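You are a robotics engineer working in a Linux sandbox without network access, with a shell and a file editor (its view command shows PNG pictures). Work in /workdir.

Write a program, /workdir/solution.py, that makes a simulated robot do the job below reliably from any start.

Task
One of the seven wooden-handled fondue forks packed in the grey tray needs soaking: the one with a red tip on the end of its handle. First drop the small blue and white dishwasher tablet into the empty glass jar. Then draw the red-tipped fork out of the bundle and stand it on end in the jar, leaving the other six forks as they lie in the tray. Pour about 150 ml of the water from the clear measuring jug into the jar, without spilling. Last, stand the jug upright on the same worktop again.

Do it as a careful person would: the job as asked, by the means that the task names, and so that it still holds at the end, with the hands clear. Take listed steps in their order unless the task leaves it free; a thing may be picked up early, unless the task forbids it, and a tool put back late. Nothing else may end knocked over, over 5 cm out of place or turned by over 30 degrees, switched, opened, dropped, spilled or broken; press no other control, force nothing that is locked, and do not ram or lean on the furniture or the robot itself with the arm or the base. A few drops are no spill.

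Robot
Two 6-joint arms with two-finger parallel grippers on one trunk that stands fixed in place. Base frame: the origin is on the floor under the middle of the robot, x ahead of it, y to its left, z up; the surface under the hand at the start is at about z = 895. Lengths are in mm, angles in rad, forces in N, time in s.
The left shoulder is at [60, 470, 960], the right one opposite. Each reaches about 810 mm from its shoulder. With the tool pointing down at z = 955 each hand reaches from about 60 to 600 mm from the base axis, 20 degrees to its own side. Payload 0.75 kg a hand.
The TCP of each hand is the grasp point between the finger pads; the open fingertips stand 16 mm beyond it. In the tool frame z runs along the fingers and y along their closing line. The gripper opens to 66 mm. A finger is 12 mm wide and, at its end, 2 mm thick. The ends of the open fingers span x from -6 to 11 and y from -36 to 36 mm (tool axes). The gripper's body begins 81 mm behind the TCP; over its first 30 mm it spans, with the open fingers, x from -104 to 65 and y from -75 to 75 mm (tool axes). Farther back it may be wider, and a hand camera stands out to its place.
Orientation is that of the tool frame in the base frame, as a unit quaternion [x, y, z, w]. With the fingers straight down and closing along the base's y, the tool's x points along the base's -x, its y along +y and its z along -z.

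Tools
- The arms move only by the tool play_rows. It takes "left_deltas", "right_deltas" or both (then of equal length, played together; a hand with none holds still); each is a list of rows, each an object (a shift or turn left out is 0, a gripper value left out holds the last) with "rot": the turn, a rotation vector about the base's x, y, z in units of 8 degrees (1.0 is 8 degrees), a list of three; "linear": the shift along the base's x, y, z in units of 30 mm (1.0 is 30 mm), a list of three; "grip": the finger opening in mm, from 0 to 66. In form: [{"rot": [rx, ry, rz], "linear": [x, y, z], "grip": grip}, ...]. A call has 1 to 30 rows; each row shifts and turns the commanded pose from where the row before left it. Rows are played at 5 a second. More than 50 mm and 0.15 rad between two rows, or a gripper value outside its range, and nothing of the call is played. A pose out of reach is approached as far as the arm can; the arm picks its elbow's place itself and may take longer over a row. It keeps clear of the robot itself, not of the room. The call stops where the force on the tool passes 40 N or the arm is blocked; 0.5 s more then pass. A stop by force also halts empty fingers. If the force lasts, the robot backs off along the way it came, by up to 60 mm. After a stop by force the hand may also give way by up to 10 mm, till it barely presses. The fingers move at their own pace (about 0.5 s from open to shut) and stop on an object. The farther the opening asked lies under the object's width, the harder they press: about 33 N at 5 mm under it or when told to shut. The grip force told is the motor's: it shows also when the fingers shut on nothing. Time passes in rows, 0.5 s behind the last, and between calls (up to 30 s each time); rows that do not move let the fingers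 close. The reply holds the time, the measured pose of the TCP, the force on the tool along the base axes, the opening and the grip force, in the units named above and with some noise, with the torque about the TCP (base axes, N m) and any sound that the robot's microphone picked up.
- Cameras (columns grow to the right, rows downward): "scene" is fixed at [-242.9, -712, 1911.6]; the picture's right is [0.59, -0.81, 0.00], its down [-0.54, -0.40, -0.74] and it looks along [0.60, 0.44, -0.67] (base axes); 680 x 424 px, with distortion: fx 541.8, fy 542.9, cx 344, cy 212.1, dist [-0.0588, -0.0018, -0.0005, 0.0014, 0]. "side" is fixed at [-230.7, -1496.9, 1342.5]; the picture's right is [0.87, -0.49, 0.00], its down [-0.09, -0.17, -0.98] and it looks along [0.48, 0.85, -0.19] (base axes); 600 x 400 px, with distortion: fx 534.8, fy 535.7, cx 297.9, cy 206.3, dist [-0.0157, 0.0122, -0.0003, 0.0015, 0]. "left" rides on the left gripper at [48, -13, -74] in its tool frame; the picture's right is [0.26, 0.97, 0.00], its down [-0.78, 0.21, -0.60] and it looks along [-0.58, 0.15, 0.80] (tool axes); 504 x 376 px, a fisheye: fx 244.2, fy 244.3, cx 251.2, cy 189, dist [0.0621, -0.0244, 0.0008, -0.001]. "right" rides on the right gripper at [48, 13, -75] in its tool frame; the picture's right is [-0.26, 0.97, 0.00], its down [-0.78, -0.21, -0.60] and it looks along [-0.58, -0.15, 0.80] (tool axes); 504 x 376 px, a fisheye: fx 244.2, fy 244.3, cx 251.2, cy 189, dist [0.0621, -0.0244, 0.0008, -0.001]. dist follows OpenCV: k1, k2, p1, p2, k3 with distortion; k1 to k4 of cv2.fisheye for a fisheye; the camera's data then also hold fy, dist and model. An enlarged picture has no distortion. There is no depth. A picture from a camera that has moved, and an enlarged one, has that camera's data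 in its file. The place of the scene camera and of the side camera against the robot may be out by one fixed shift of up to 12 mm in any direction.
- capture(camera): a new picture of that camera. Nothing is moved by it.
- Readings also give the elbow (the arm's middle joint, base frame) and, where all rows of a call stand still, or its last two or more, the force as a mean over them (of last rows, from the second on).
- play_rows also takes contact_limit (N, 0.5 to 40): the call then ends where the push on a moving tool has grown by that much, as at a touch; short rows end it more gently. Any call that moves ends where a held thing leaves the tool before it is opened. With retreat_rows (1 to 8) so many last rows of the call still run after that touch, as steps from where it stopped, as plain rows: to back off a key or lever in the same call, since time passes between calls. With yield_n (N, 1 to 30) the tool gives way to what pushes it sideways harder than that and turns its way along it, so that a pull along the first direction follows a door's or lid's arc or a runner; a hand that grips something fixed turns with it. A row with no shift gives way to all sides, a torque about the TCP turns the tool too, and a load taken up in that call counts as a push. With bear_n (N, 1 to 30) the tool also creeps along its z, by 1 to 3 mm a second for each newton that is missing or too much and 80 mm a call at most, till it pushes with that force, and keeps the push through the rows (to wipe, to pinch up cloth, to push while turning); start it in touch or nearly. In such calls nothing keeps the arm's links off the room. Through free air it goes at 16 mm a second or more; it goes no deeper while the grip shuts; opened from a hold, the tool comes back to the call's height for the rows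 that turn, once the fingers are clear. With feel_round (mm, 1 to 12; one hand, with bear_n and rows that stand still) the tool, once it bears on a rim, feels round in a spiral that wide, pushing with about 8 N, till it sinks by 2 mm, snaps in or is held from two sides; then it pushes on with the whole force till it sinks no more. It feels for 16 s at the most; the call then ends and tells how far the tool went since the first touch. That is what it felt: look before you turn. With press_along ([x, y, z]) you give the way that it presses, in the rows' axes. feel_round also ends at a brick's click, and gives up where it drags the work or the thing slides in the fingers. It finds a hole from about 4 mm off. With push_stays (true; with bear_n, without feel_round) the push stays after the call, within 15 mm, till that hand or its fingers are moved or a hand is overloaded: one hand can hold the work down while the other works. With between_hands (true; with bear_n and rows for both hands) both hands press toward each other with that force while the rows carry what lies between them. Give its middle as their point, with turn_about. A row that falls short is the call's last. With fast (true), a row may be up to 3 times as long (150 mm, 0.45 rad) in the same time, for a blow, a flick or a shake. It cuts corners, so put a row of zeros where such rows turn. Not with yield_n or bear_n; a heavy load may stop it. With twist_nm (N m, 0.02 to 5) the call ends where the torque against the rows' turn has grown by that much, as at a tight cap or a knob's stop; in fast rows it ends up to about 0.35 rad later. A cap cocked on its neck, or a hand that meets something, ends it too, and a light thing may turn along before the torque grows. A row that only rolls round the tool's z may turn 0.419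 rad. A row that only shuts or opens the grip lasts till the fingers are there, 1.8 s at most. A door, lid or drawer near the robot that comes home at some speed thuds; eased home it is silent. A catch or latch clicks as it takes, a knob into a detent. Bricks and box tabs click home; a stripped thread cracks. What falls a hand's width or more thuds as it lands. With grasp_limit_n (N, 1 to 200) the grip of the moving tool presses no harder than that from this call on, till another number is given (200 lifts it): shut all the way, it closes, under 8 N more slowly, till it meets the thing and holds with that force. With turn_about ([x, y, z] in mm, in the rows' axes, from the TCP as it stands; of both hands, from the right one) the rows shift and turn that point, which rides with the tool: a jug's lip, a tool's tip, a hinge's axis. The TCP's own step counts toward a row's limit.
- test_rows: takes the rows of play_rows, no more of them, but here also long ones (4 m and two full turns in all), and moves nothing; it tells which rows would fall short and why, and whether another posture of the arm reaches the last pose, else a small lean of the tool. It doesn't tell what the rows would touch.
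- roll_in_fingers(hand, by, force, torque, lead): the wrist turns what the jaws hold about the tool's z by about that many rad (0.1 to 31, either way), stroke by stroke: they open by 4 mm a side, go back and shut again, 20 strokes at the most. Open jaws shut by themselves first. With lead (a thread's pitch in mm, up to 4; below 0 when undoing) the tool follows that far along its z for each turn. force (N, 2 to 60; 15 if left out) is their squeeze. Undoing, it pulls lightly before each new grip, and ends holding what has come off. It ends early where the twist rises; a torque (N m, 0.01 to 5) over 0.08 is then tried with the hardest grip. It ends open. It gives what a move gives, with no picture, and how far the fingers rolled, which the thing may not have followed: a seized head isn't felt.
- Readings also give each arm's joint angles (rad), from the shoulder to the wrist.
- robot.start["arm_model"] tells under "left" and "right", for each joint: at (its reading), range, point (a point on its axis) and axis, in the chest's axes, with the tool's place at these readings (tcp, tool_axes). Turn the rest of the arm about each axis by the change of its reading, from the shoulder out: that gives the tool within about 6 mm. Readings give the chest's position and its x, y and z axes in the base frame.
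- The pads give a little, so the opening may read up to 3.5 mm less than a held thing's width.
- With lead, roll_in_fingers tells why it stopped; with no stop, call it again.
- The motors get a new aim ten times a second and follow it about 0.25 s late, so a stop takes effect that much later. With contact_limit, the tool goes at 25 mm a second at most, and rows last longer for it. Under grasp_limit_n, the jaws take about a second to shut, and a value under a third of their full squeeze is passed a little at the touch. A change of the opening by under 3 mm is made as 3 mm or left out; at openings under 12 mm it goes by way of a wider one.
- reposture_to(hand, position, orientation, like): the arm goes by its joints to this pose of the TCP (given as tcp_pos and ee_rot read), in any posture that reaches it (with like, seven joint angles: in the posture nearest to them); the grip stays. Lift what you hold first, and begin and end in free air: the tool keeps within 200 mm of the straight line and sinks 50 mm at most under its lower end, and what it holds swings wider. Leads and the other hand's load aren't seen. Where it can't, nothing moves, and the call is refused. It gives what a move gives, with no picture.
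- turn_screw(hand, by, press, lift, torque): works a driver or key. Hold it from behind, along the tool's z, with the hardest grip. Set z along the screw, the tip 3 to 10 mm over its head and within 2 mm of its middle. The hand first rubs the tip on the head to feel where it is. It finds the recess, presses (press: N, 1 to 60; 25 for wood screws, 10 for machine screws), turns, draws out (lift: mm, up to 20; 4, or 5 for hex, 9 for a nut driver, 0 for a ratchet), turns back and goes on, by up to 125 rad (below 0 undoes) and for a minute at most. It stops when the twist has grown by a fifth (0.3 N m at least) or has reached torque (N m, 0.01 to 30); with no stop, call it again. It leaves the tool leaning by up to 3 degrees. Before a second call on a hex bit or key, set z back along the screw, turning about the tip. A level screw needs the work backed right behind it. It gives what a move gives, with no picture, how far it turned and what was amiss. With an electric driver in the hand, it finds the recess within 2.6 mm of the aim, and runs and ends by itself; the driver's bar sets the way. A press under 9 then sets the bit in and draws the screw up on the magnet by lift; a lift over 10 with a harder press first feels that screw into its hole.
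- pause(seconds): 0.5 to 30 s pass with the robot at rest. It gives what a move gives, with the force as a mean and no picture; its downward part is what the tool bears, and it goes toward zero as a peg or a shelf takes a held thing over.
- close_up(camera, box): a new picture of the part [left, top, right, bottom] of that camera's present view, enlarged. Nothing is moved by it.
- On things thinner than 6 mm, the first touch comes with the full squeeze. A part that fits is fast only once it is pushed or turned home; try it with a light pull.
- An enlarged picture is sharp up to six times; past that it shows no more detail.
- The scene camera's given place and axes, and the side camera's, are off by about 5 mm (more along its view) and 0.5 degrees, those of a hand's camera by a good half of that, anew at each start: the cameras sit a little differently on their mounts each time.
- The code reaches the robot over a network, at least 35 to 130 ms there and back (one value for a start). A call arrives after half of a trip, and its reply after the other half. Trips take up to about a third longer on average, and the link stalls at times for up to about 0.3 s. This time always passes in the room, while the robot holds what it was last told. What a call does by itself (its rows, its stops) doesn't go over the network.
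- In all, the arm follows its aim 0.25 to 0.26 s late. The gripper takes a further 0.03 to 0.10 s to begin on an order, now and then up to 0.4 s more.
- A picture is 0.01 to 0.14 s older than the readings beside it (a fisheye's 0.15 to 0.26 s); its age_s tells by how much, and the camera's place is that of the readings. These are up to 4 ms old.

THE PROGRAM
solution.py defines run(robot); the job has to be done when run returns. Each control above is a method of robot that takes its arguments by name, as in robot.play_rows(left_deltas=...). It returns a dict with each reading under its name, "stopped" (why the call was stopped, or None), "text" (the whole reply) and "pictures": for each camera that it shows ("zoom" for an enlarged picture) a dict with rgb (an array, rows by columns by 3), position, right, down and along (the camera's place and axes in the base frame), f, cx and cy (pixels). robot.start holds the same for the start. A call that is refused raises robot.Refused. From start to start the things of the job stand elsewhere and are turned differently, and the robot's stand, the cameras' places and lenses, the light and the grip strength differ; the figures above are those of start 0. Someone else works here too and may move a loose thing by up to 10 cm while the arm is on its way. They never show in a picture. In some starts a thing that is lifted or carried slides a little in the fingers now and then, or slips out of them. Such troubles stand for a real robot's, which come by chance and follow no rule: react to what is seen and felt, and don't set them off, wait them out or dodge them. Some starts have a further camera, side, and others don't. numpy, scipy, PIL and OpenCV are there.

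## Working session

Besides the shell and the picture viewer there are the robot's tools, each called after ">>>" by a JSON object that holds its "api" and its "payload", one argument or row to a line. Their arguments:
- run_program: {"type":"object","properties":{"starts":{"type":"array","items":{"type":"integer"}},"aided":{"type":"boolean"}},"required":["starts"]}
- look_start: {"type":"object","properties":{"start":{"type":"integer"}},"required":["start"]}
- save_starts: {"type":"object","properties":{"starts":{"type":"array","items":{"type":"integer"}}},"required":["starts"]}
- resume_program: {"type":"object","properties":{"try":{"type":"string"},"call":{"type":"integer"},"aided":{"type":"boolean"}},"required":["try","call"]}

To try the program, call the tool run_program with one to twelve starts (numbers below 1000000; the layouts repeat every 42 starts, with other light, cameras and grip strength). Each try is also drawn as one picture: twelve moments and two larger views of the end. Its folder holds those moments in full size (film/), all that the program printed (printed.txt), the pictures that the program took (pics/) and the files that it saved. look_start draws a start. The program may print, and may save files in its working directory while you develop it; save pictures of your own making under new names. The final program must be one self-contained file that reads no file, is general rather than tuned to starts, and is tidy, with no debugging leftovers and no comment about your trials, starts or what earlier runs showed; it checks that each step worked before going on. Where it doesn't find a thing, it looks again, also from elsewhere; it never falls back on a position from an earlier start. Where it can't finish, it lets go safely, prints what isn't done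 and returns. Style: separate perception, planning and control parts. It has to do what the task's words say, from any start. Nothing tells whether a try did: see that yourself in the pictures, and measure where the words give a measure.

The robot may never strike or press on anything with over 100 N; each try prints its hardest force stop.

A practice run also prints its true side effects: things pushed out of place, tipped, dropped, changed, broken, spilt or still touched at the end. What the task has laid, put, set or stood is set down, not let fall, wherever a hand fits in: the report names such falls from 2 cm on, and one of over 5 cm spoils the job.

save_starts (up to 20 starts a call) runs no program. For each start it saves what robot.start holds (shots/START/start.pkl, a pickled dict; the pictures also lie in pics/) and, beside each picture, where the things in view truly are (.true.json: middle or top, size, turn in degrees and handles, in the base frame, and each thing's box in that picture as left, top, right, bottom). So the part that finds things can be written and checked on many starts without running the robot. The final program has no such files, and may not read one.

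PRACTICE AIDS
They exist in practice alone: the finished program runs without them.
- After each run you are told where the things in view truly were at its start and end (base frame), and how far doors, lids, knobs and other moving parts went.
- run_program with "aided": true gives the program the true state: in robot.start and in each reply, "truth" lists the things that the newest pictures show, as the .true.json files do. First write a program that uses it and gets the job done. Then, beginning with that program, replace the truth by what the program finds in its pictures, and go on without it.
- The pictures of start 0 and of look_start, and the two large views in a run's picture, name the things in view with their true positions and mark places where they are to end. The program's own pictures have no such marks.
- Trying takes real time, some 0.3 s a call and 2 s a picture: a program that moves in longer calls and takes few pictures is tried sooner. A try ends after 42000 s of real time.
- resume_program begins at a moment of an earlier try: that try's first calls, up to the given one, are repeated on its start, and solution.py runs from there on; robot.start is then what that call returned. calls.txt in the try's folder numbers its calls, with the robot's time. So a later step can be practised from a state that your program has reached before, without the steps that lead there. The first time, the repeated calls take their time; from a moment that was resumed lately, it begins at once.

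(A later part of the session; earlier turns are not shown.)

View /workdir/out/m.png

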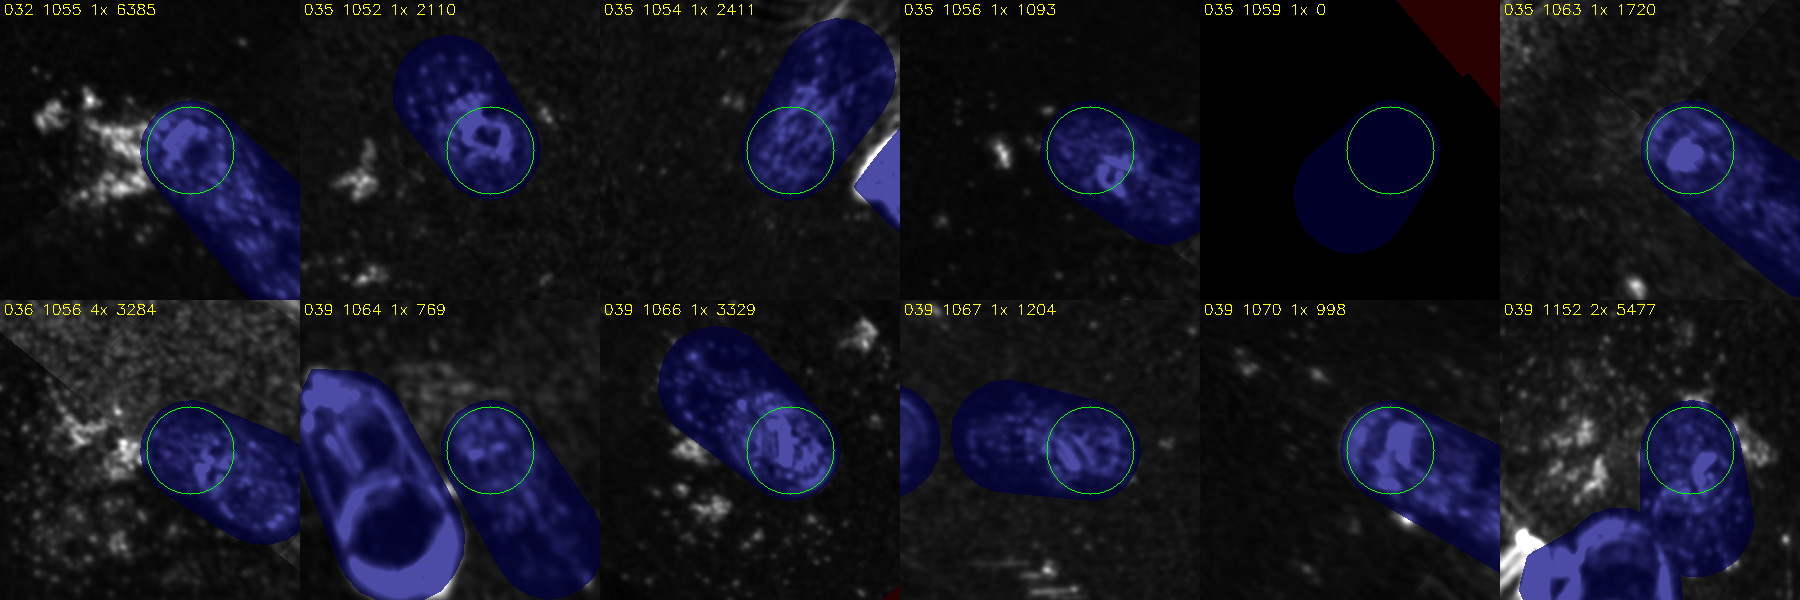

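```bash
cd /workdir && wc -l parts/*.py && cat dev/build.sh
```

```text
   256 parts/a_geometry.py
    83 parts/b_outline.py
   210 parts/c_worktop.py
   410 parts/d_things.py
    62 parts/e_water.py
   186 parts/f_space.py
   345 parts/g_plans.py
    56 parts/h_posts.py
   174 parts/m_arm.py
   123 parts/n_eyes.py
   460 parts/p_job.py
  2365 total
#!/bin/bash
cd /workdir; cat parts/*.py "$@" > solution.py; python3 -m py_compile solution.py && wc -l solution.py
```

```bash
cd /workdir && cat parts/p_job.py
```

```text
# ======================================================================================
# Control: the job, step by step
# ======================================================================================

WANTED, SHORTFALL = 150.0, 22.0  # ml to pour, and by how much less is still about that
AIMS = (WANTED - 10, WANTED)  # too little can be made up for, too much cannot
ATTEMPTS = 8
MOVED = 12.0  # a thing farther than this from where it was seen has been moved


class Load:
    """What a hand holds: the tool in its frame, the opening that lets it go, where it may be set down, and its shape."""

    def __init__(self, arm, grasp, opening, place, body):
        self.arm, self.opening, self.place, self.body = arm, opening, place, body
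        self.grasp = self.first_grasp = grasp

    @property
    def pose(self):
        return self.arm.pose @ inverse(self.grasp)

    @property
    def held(self):
        """Its shape in the tool's frame."""
        return placed(inverse(self.grasp), self.body)


def need(value, trouble):
    if value is None:
        raise Trouble(trouble)
    return value


class Job:
    def __init__(self, robot):
        self.arms = [Arm(robot, side) for side in ("right", "left")]
        self.eyes = Eyes(robot, self.arms)
        self.scene = self.load = None
        self.tablet_dropped = False
        self.home, self.restagings = None, 0  # where the jug stood before it was first lifted, and how often it was set elsewhere
        self.doubted = []  # where a glance has missed the jug; if a whole look finds it there again, that holds
        self.full = self.water = None  # ml in the jug, before any pouring and now
        self.levels, self.pours = [], 0  # the water levels seen since the last pouring, and how many pourings there were
        self.last_looks = []  # pictures from near by of how the last step ended
        self.chosen = None  # the arm and the grasp of the present attempt

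    # ---- moving

    @staticmethod
    def go(arm, route, speed, turn_speed, grip=None):
        """Follow a free way. The joints' friction can pass for a push, so after one stop it goes on slowly."""
        trouble = f"the {arm.side} arm finds no free way"
        try:
            arm.follow(need(route(), trouble), speed, turn_speed, grip)
        except Stopped as stop:
            print("Going on slowly:", stop)  #DBG
            arm.follow(need(route(), trouble), speed / 3, turn_speed / 3, grip)

    def travel(self, arm, goal, opening, held=NO_BALLS, grip=None):
        """Go to joint angles or a pose."""
        q, space = goal if goal.ndim == 1 else arm.kinematics.solve(goal), self.scene.space(arm, opening, held)
        if np.isnan(q).any() or space.clearance(arm.q[None])[0] < -5:
            raise Trouble(f"the {arm.side} arm cannot set out")
        self.go(arm, lambda: space.joint_route(arm.q, q), *((120, 0.45) if arm.holding else (180, 0.55)), grip)

    def park(self, arm):
        q = Eyes.posture(arm, *Eyes.PARK)
        if np.abs(q - arm.q).max() > 0.1:
            self.travel(arm, q, arm.opening)
        if arm.opening < 60:
            arm.grip(66)

    def carry_jug(self, goal):
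        load = self.load
        self.go(load.arm, lambda: carrying_route(self.scene, load.arm, load.grasp, load.pose, goal), 80, 0.35)

    def pick_up(self, load, least, most):
        """Shut the fingers and lift; the opening has to stay between least and most."""
        arm, start = load.arm, load.arm.pose
        if not least < arm.grip(0) < most:
            print("      missed", arm.opening)  #DBG
            self.back_off(arm, load.opening, start)
            raise Trouble("the fingers missed their hold")
        self.load, arm.holding, arm.burdened = load, True, load.body is JUG_BALLS
        seq = [arm.opening]  #DBG
        for height, speed in ((22, 30), (CARRY_HEIGHT, 60)):
            arm.straight(shifted(start, height * Z), speed)
            seq.append(arm.opening); height > 30 and print("      opening", seq)  #DBG
            if not least < arm.opening < most:
                print("      opening", seq)  #DBG
                self.lower(start @ inverse(load.grasp))
                raise Trouble("the hold did not bear")

    def let_go(self, opening):
        arm, self.load = self.load.arm, None
        arm.holding = arm.burdened = False
        arm.grip(opening)

    def back_off(self, arm, opening, T):
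        """Open the fingers and draw them out from round a thing, by way of the pose in which they lie free of it."""
        arm.grip(opening)
        arm.settle(T, 3, 3)
        arm.straight(withdrawn(T, 30), speed=40)
        arm.settle(withdrawn(T, 65), 8)

    def lower(self, place):
        """Bring the load down on a place under it, let go and back off."""
        load, arm = self.load, self.load.arm
        short = arm.creep(place @ load.grasp, -Z, 7, 8)
        print("   put down", place[:2, 3].round(), round(short, 1))  #DBG
        self.let_go(load.opening)
        slid = np.clip(arm.pose[2, 3] - (place @ load.first_grasp)[2, 3], 0, 25 * (load.body is JUG_BALLS))
        self.back_off(arm, load.opening, shifted(arm.pose, -slid * Z))

    def put_down(self):
        """Set what is held on its place, or the jug near it, and back off."""
        scene, load, arm, place = self.scene, self.load, self.load.arm, self.load.place
        self.park(scene.other(arm))
        if load.body is JUG_BALLS:
            place = plan_setting_down(scene, arm, load.grasp, load.opening, place)
            if place is None:
                load.grasp = load.first_grasp
                place = need(plan_setting_down(scene, arm, load.grasp, load.opening, load.place), "there is no room for the jug")
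            scene.jug = place
            self.carry_jug(shifted(place, CARRY_HEIGHT * Z))
        else:
            self.travel(arm, shifted(place, CARRY_HEIGHT * Z) @ load.grasp, arm.opening, load.held)
        arm.straight(shifted(place, 25 * Z) @ load.grasp)
        arm.settle(shifted(place, 25 * Z) @ load.grasp, 3, 2)
        self.lower(place)

    def recover(self):
        """From wherever a step broke off: get the hands clear, put down what is held, and park."""
        for arm in self.arms:
            arm.holding = False
            arm.wait(0.5)
            load = self.load if self.load and self.load.arm is arm else None
            if load and arm.opening < arm.EMPTY:
                self.let_go(arm.opening)
                load = None
            space = self.scene.space(arm, arm.opening, load.held if load else NO_BALLS, without=["other arm"] + ["jug"] * arm.burdened)
            for _ in range(6):
                if space.clearance(arm.q[None])[0] > 8 or ease(arm.kinematics, arm.q) < 0.05:
                    break
                arm.straight(shifted(arm.pose, 30 * Z) if load else withdrawn(arm.pose, 30), speed=40)
        if self.load:
            self.put_down()
        for arm in self.arms:
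            self.park(arm)

    # ---- looking

    def take_in(self, cameras):
        """Make the scene anew from pictures of the whole worktop; tells what is not to be seen, if anything."""
        covers = [Cover(camera) for camera in cameras]
        jar, jug = find_vessels(cameras, covers)
        if jar is None:
            return "the jar or the jug"
        tablet = None if self.tablet_dropped else find_tablet(cameras, jar)
        scene = self.scene = Scene(self.arms, *covered_cells(covers, Room.CELL), tablet, find_fork(cameras), jar, jug)
        scene.tablet_in_jar, scene.fork_in_jar = tablet_in(jar, cameras), standing_fork(jar, cameras)
        self.tablet_dropped = self.tablet_dropped or (tablet is None and scene.tablet_in_jar is not None)
        self.levels += jug_levels(jug, cameras)
        self.water = jug_volume(np.median(self.levels)) if self.levels else self.water
        print("   found", [None if T is None else T[:2, 3].round().tolist() for T in (scene.tablet, scene.fork, jar, jug)], round(yaw_of(jug) / DEG), "in jar", scene.tablet_in_jar is not None, scene.fork_in_jar is not None, "water", self.water and round(self.water))  #DBG
        missing = {"the tablet": tablet is None and not self.tablet_dropped, "the water": self.water is None,
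                   "the red-tipped fork": scene.fork is None and scene.fork_in_jar is None}
        return next((name for name, lost in missing.items() if lost), None)

    def tour(self, places):
        """The pictures that both hands take from those of some places that are free."""
        cameras = []
        for arm in self.arms:
            for place in places:
                q = Eyes.posture(arm, *place)
                if self.scene is None:
                    arm.follow([q])
                elif self.scene.space(arm, 66).clearance(q[None])[0] > 25:
                    self.travel(arm, q, 66)
                cameras += self.eyes.from_hand(arm)
            if self.scene is None:
                arm.follow([Eyes.posture(arm, *place) for place in (Eyes.SURVEY[0], Eyes.PARK)])
            self.park(arm)
        return cameras

    def look_over(self):
        """Find all things, from above and with both hands; where one is missing, from further places too."""
        if self.scene is None:
            cameras = self.eyes.survey()
        else:
            for arm in self.arms:
                self.park(arm)
            cameras = self.eyes.whole_worktop() + self.tour(Eyes.SURVEY)
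        cameras, self.last_looks = cameras + self.last_looks, []
        missing = self.take_in(cameras) and self.take_in(cameras + self.tour(Eyes.FURTHER))
        if missing:
            raise Trouble(f"{missing} is nowhere to be seen")

    def post(self, worker, poses, held, sights, across=None):
        """Bring the free hand to where it can watch the worker at the jar; returns its arm."""
        q = need(plan_post(self.scene, worker, poses, held, sights, across), "the jar cannot be watched from anywhere")
        self.travel(self.scene.other(worker), q, 66)
        return self.scene.other(worker)

    def look_at_jar(self, watcher):
        """Find the jar anew; tells how far it is from where it was thought to be."""
        scene, last = self.scene, self.scene.jar
        centre = apply(last, 65 * Z)
        cameras = self.eyes.from_hand(watcher, centre, 100) + self.eyes.from_above(centre, 190)
        scene.jar = need(refind_vessel(jar_outline, last, scene.jug, cameras), "the jar is not to be seen")
        return apart(scene.jar, last)

    # ---- the tablet

    def take_tablet(self):
        tablet = self.scene.tablet
        arm, grasp, width = need(plan_tablet(self.scene), "the tablet is out of reach")
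        self.chosen = arm, grasp
        self.travel(arm, shifted(tablet @ grasp, 90 * Z), width + 16, grip=width + 16)
        arm.straight(backed(tablet @ grasp, 60))
        for back in (24, 0):
            cameras = self.eyes.from_hand(arm, tablet[:3, 3], 50)
            tablet = refind_tablet(tablet, cameras)
            if tablet is None:
                self.last_looks = cameras[:1]
                raise Moved("tablet")
            G = backed(tablet @ grasp, back)
            arm.creep(G, G[:3, 2], 12)
        self.pick_up(Load(arm, grasp, width + 16, tablet, TABLET_BALLS), width - 5, width + 5)

    def drop_tablet(self):
        self.take_tablet()
        scene, arm, held = self.scene, self.load.arm, balls([PAD], 22)
        for _ in range(ATTEMPTS):
            self.park(scene.other(arm))
            R = need(plan_drop(scene, arm), "the jar is out of reach")
            poses = drop_poses(scene.jar, R)
            self.travel(arm, poses[0], arm.opening, held)
            watcher = self.post(arm, poses, held, poses[:, :3, 3])
            if self.look_at_jar(watcher) > MOVED:
                continue
            over, inside = drop_poses(scene.jar, R)
            arm.creep(inside, -Z, 20, 3)
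            if self.look_at_jar(watcher) < 8:
                self.let_go(arm.opening + 9)
                arm.straight(over)
                self.last_looks = self.eyes.from_hand(watcher, apply(scene.jar, 30 * Z), 70)[-1:]
                return
            arm.straight(over)
        raise Trouble("the jar does not stay in its place")

    # ---- the fork

    def take_fork(self, holds):
        fork = self.scene.fork
        arm, grasp = self.chosen = need(plan_fork(self.scene, holds), "the fork is out of reach")
        self.travel(arm, fork_poses(fork, grasp)[0], FORK_OPENING, grip=FORK_OPENING)
        for stage in ("over", "down", "shut"):
            cameras = self.eyes.from_hand(arm, apply(fork, 40 * Z), 60)
            seen = refind_fork(fork, cameras)
            if seen is None or apart(seen, fork) > (MOVED if stage == "over" else 5) or seen[:3, 2] @ fork[:3, 2] < 0.98:
                self.last_looks = cameras[:1]
                raise Moved("fork")
            print("   fork", stage, arm.side, round(np.arccos(grasp[2, 2]) / DEG), (difference(arm.pose, seen @ grasp)[:3] @ seen[:3, :3]).round(1), round(apart(seen, fork), 1)) if stage == "shut" else None  #DBG
            fork = seen
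            _, over, G = fork_poses(fork, grasp)
            if stage == "over":
                arm.straight(shifted(over, 14 * Z), speed=40)
                arm.creep(over, -Z, 7, 1.2)
            elif stage == "down" and arm.creep(G, -Z, 5, 1.5) > 4.5:
                raise Trouble("the fingers do not get between the forks")
        self.pick_up(Load(arm, grasp, FORK_OPENING, fork, FORK_BALLS), 5, 13)

    def grasp_of_fork(self, arm, grasp, watcher):
        """How the hand holds the fork now."""
        fork = arm.pose @ inverse(grasp)
        cameras = self.eyes.from_hand(arm, apply(fork, 45 * Z), 60, trim=False)
        cameras += self.eyes.from_hand(watcher, apply(fork, 60 * Z), 80)
        seen = need(held_fork(fork, cameras), "the red tip is not to be seen in the fingers")
        print("   held", (apply(inverse(fork) @ seen, [[0, 0, 0], [0, 0, FORK_LENGTH]]) - [[0, 0, 0], [0, 0, FORK_LENGTH]]).round(1).tolist())  #DBG
        return inverse(seen) @ arm.pose

    def stand_fork(self):
        scene = self.scene
        holds = footholds(foreseen_direction(scene), scene.tablet_in_jar)
        self.take_fork(holds)
        arm, grasp = self.load.arm, self.load.grasp
        for _ in range(ATTEMPTS):
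            self.park(scene.other(arm))
            score, poses = plan_standing(scene, arm, grasp, holds)
            if not np.isfinite(score):
                raise Trouble("the fork cannot be brought over the jar")
            held, last, forks = placed(inverse(grasp), FORK_BALLS), scene.jar, poses[:4] @ inverse(grasp)
            self.travel(arm, poses[0], 10, held)
            sights = np.concatenate([apply(fork, np.outer([0, 50, 100], Z)) for fork in forks[[0, 3]]])
            watcher = self.post(arm, poses, held, sights)
            grasp = self.grasp_of_fork(arm, grasp, watcher)
            if self.look_at_jar(watcher) < MOVED:
                break
        else:
            raise Trouble("the jar does not stay in its place")
        entry, mouth, middle, down = [shifted(fork, (scene.jar - last)[:3, 3]) @ grasp for fork in forks]
        arm.settle(entry, 2.5)
        arm.straight(mouth, speed=40)
        arm.straight(middle, speed=40)
        arm.settle(middle, 3, 2)
        arm.straight(shifted(down, 12 * Z), speed=30)
        arm.creep(down, -Z, 6, 2.5)
        print("   down", difference(arm.pose, down)[:3].round(1), "prongs", (apply(arm.pose @ inverse(grasp), FORK_LENGTH * Z) - scene.jar[:3, 3]).round(1))  #DBG
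        self.let_go(FORK_OPENING)
        scene.fork_in_jar = inverse(scene.jar) @ down @ inverse(grasp)
        arm.grip(44)
        arm.straight(backed(down, 45), speed=40)
        self.park(arm)
        self.last_looks = self.eyes.from_hand(watcher)

    # ---- the jug

    def take_jug(self, arm, grasp, opening, place):
        scene, self.chosen = self.scene, (arm, grasp)
        G, centre = scene.jug @ grasp, apply(scene.jug, [-25, 0, 70])
        self.travel(arm, withdrawn(G, 65), opening, grip=opening)
        for back, goal in ((65, 30), (30, 0)):
            cameras = self.eyes.from_hand(arm, centre, 100, trim=False) + self.eyes.from_above(centre, 170)
            seen = refind_vessel(jug_body_outline, scene.jug, scene.jar, cameras)
            if (seen is None or apart(seen, scene.jug) > MOVED) and all(apart(scene.jug, T) > 5 for T in self.doubted):
                self.doubted.append(scene.jug)
                scene.jug = scene.jug if seen is None else with_handle(seen, cameras)
                arm.straight(withdrawn(G, 65), speed=40)
                raise Moved("jug")
            arm.creep(withdrawn(G, goal), unit((withdrawn(G, goal) - withdrawn(G, back))[:3, 3]), 12, 2)
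        self.pick_up(Load(arm, grasp, opening, place, JUG_BALLS), *((5.5, 13) if by_handle(grasp) else (1.6, 9)))
        self.load.grasp = sagged(grasp)

    def look_at_jug(self, watcher):
        """Find how the jug lies in the fingers now; tells whether it was seen there, and not swung round."""
        load, centre = self.load, apply(self.load.pose, [-20, 0, 70])
        cameras = self.eyes.from_hand(watcher, centre, 105, trim=watcher is not load.arm)[-1:] + self.eyes.from_above(centre, 130)
        seen = held_jug(load.pose, load.arm.pose, cameras)
        if seen is not None:
            load.grasp = inverse(seen) @ load.arm.pose
        return seen is not None and np.linalg.norm(difference(load.grasp, load.first_grasp)[3:]) < 22 * DEG

    def tip(self, direction, tilt, turn_speed):
        """Turn the jug about its lip to a tilt."""
        arm, now = self.load.arm, np.arccos(self.load.pose[2, 2])
        tilts = np.linspace(now, tilt, int(abs(tilt - now) / 0.05) + 2)[1:]
        arm.follow(arm.joints_along([pouring_pose(self.scene.jar, direction, t) @ self.load.grasp for t in tilts]), 150, turn_speed)

    def dip(self, direction, watcher):
        """Pour in brisk dips, each to the tilt at which the jug keeps just what is to stay in it, and see what arrives."""
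        load, beyond, centre = self.load, 2.2 * DEG, apply(self.scene.jar, 25 * Z)
        for aim in AIMS:
            end, self.water = brim_tilt(self.full - aim) + beyond, self.full - aim
            self.tip(direction, end, 0.3)
            load.arm.wait(2)
            print("   read tilt %.1f of %.1f" % (np.arccos(load.pose[2, 2]) / DEG, end / DEG), "lip", (apply(load.pose, JUG_LIP) - apply(self.scene.jar, JAR_HEIGHT * Z)).round(1))  #DBG
            self.tip(direction, end - 14 * DEG, 0.5)
            load.arm.wait(1.5)
            poured = jar_volume(self.scene.jar, self.eyes.from_hand(watcher, centre, 60)[1:] + self.eyes.from_above(centre, 70))
            print("   aim", aim, "in the jar", poured and round(poured))  #DBG
            if poured is None or abs(poured - aim) > 50:
                return
            self.water, beyond = self.full - poured, end - brim_tilt(self.full - poured)
            if poured > WANTED - 10:
                return

    def pour(self, direction):
        """One brisk dip, to the tilt at which the jug keeps just what is to stay in it."""
        scene, load, arm = self.scene, self.load, self.load.arm
        full = self.full or self.water
        ready, end = brim_tilt(self.water) - 8 * DEG, brim_tilt(full - WANTED) + 2.5 * DEG
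        self.carry_jug(pouring_pose(scene.jar, direction, 0))
        jugs = np.array([pouring_pose(scene.jar, direction, tilt * DEG) for tilt in (0, 30, 55, 70, 88)])
        sights = apply(jugs[2], [(48, 0, 140), (-48, 0, 140), (43, 0, 0), (-43, 0, 0), (45, 0, 70), (-45, 0, 70)])
        watcher = self.post(arm, jugs @ load.grasp, load.held, sights, direction)
        try:
            for tilt in (0, 30 * DEG, ready - 8 * DEG, ready):
                if tilt:
                    self.tip(direction, tilt, 0.3)
                if tilt in (0, ready) and self.look_at_jar(watcher) > MOVED:
                    raise Moved("jar")
                if not self.look_at_jug(watcher):
                    raise Trouble("the jug does not lie in the fingers as it should")
                arm.settle(pouring_pose(scene.jar, direction, tilt) @ load.grasp, 2.5)
            if np.linalg.norm(apply(load.pose, JUG_LIP) - apply(pouring_pose(scene.jar, direction, ready), JUG_LIP)) > 9:
                raise Trouble("the jug's lip does not come over the jar")
            print("   water %.0f ready %.1f end %.1f [%d]" % (self.water, ready / DEG, end / DEG, len(self.eyes.robot.log)))  #DBG
            self.full, self.levels, self.pours = full, [], self.pours + 1
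            self.dip(direction, watcher)
        finally:
            self.tip(direction, 0, 0.4)
        self.look_at_jug(watcher)

    def fill_jar(self):
        """Pour, or else first set the jug where its handle can be taken from the side."""
        scene = self.scene
        self.home = scene.jug if self.home is None else self.home
        pourers = find_pourers(scene)
        plan = plan_pour(scene, pourers, 1 / (1 + self.restagings))
        restaging = None if plan else plan_restaging(scene, pourers)
        if restaging is not None:
            print("   restage", restaging[0].side, restaging[1][:3, 3].round(), restaging[3][:2, 3].round(), round(yaw_of(restaging[3]) / DEG))  #DBG
            self.take_jug(*restaging)
            self.restagings += 1
            self.look_at_jug(self.load.arm)
        else:
            arm, grasp, direction = need(plan or plan_pour(scene, pourers, 0.0), "the jug is out of reach")
            print("   pour", arm.side, grasp[:3, 3].round(), round(direction / DEG))  #DBG
            self.take_jug(arm, grasp, HANDLE_OPENING, self.home)
            self.look_at_jug(arm)
            self.pour(direction)
        self.put_down()

    # ---- the whole

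    def still_to_do(self):
        """The steps whose outcome has not been seen, in their order, each with its words."""
        steps = [(self.tablet_dropped, self.drop_tablet, "dropping the tablet into the jar"),
                 (self.scene and self.scene.fork_in_jar is not None, self.stand_fork, "standing the fork in the jar"),
                 (self.pours > 1 or (self.pours and self.full - self.water > WANTED - SHORTFALL), self.fill_jar, "pouring the water")]
        return [(step, words) for done, step, words in steps if not done]

    def carry_out(self):
        """After each step, and after each mishap, look at everything and go on from what is seen."""
        tried, failures = Counter(), defaultdict(list)
        self.look_over()
        while self.still_to_do():
            step, words = self.still_to_do()[0]
            tried[words] += 1
            if tried[words] > ATTEMPTS:
                raise Trouble(f"{words} did not succeed")
            print("==", step.__name__, "[%d]" % len(self.eyes.robot.log))  #DBG
            self.scene.failures, self.chosen = failures[words], None
            try:
                step()
            except Trouble as mishap:
                print(f"While {words}: {mishap}.")
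                print("   at [%d]" % len(self.eyes.robot.log))  #DBG
                if self.chosen and (tried[words] > 1 or not isinstance(mishap, Moved)):
                    failures[words].append(self.chosen)
                self.recover()
            self.look_over()


def run(robot):
    job = Job(robot)
    try:
        job.carry_out()
        print(f"Done: the tablet and the fork are in the jar, with about {job.full - job.water:.0f} ml of water.")
    except (Trouble, robot.Refused) as trouble:
        undone = [words for _, words in job.still_to_do()]
        print(f"Given up: {trouble}. Not done: {'; '.join(undone) or 'the last check'}.")
        try:
            if job.scene:
                job.recover()
        except (Trouble, robot.Refused) as trouble:
            print(f"The hands could not be cleared either: {trouble}.")
```

```bash
cd /workdir && grep -H -E "aim |read tilt|water .* ready|Done" runs/03[5-9]*/log.txt runs/03[5-9]*/printed.txt | cut -c1-170
```

```text
runs/035_start1052/log.txt:   water 246 ready 57.0 end 78.5 [320]
runs/035_start1052/log.txt:   read tilt 78.0 lip [ 6.5 -0.8 20.9]
runs/035_start1052/log.txt:Done: the tablet and the fork are in the jar, with about 138 ml of water.
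runs/035_start1054/log.txt:   water 239 ready 57.4 end 79.1 [369]
runs/035_start1054/log.txt:   read tilt 78.9 lip [-3.  10.4 20.6]
runs/035_start1054/log.txt:Done: the tablet and the fork are in the jar, with about 178 ml of water.
runs/035_start1056/log.txt:   water 207 ready 59.6 end 82.1 [251]
runs/035_start1056/log.txt:   read tilt 81.8 lip [-6.3  3.  19. ]
runs/035_start1056/log.txt:Done: the tablet and the fork are in the jar, with about 151 ml of water.
runs/035_start1059/log.txt:   water 218 ready 58.8 end 81.0 [325]
runs/035_start1059/log.txt:   read tilt 81.0 lip [-8.3 -5.1 17.5]
runs/035_start1059/log.txt:Done: the tablet and the fork are in the jar, with about 164 ml of water.
runs/035_start1063/log.txt:   water 221 ready 58.6 end 80.7 [329]
runs/035_start1063/log.txt:   read tilt 80.7 lip [-6.9 -0.7 19.1]
runs/035_start1063/log.txt:Done: the tablet and the fork are in the jar, with about 147 ml of water.
runs/035_start1068/log.txt:   water 248 ready 56.8 end 78.2 [606]
runs/035_start1068/log.txt:   read tilt 78.2 lip [-7.8  0.2 15.3]
runs/036_start1056/log.txt:   water 207 ready 59.6 end 82.1 [251]
runs/036_start1056/log.txt:   read tilt 76.3 of 76.6 lip [-6.5  3.  21.2]
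runs/036_start1056/log.txt:   aim 100 in the jar 85
runs/036_start1056/log.txt:   read tilt 79.0 of 79.6 lip [-6.4  4.9 19.4]
runs/036_start1056/log.txt:   aim 120 in the jar 118
runs/036_start1056/log.txt:   read tilt 80.9 of 81.2 lip [-7.6  6.4 19.5]
runs/036_start1056/log.txt:   aim 135 in the jar 137
runs/036_start1056/log.txt:   read tilt 81.9 of 82.4 lip [-7.   4.9 16.4]
runs/036_start1056/log.txt:   aim 150 in the jar 147
runs/036_start1056/log.txt:Done: the tablet and the fork are in the jar, with about 154 ml of water.
runs/037_start1056/log.txt:   water 207 ready 59.6 end 82.1 [251]
runs/038_start1056/log.txt:   water 207 ready 59.6 end 82.1 [251]
runs/038_start1056/log.txt:   read tilt 79.7 of 80.2 lip [-5.5  3.1 20.4]
runs/038_start1056/log.txt:   aim 140.0 in the jar 126
runs/038_start1056/log.txt:   read tilt 82.3 of 82.5 lip [-7.4  5.  17.8]
runs/038_start1056/log.txt:   aim 150.0 in the jar 157
runs/039_start1064/log.txt:   water 218 ready 58.6 end 80.9 [322]
runs/039_start1064/log.txt:   read tilt 79.8 of 79.6 lip [-9.4 -1.2 15.3]
runs/039_start1064/log.txt:   aim 140.0 in the jar 146
runs/039_start1064/log.txt:Done: the tablet and the fork are in the jar, with about 145 ml of water.
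runs/039_start1066/log.txt:   water 230 ready 57.7 end 79.7 [242]
runs/039_start1066/log.txt:   read tilt 78.4 of 78.5 lip [ 7.  -6.6 21.3]
runs/039_start1066/log.txt:   aim 140.0 in the jar 149
runs/039_start1066/log.txt:Done: the tablet and the fork are in the jar, with about 139 ml of water.
runs/039_start1067/log.txt:   water 234 ready 57.4 end 79.3 [245]
runs/039_start1067/log.txt:   read tilt 77.6 of 78.2 lip [ 4.3 -5.  22.9]
runs/039_start1067/log.txt:   aim 140.0 in the jar 150
runs/039_start1067/log.txt:Done: the tablet and the fork are in the jar, with about 142 ml of water.
runs/039_start1070/log.txt:   water 224 ready 58.2 end 80.3 [322]
runs/039_start1070/log.txt:   read tilt 79.0 of 79.1 lip [-8.1  5.9 14.5]
runs/039_start1070/log.txt:   aim 140.0 in the jar 143
runs/039_start1070/log.txt:Done: the tablet and the fork are in the jar, with about 144 ml of water.
runs/039_start1152/log.txt:   water 227 ready 57.9 end 80.0 [347]
runs/039_start1152/log.txt:   read tilt 78.3 of 78.8 lip [-6.9 -5.8 20.9]
runs/039_start1152/log.txt:   aim 140.0 in the jar 135
runs/039_start1152/log.txt:   read tilt 80.0 of 80.1 lip [-3.2 -7.  16.3]
runs/039_start1152/log.txt:   aim 150.0 in the jar 155
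runs/039_start1152/log.txt:Done: the tablet and the fork are in the jar, with about 172 ml of water.
runs/035_start1052/printed.txt:Done: the tablet and the fork are in the jar, with about 138 ml of water.
runs/035_start1054/printed.txt:Done: the tablet and the fork are in the jar, with about 178 ml of water.
runs/035_start1056/printed.txt:Done: the tablet and the fork are in the jar, with about 151 ml of water.
runs/035_start1059/printed.txt:Done: the tablet and the fork are in the jar, with about 164 ml of water.
runs/035_start1063/printed.txt:Done: the tablet and the fork are in the jar, with about 147 ml of water.
runs/036_start1056/printed.txt:Done: the tablet and the fork are in the jar, with about 154 ml of water.
runs/039_start1064/printed.txt:Done: the tablet and the fork are in the jar, with about 145 ml of water.
runs/039_start1066/printed.txt:Done: the tablet and the fork are in the jar, with about 139 ml of water.
runs/039_start1067/printed.txt:Done: the tablet and the fork are in the jar, with about 142 ml of water.
runs/039_start1070/printed.txt:Done: the tablet and the fork are in the jar, with about 144 ml of water.
runs/039_start1152/printed.txt:Done: the tablet and the fork are in the jar, with about 172 ml of water.
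```

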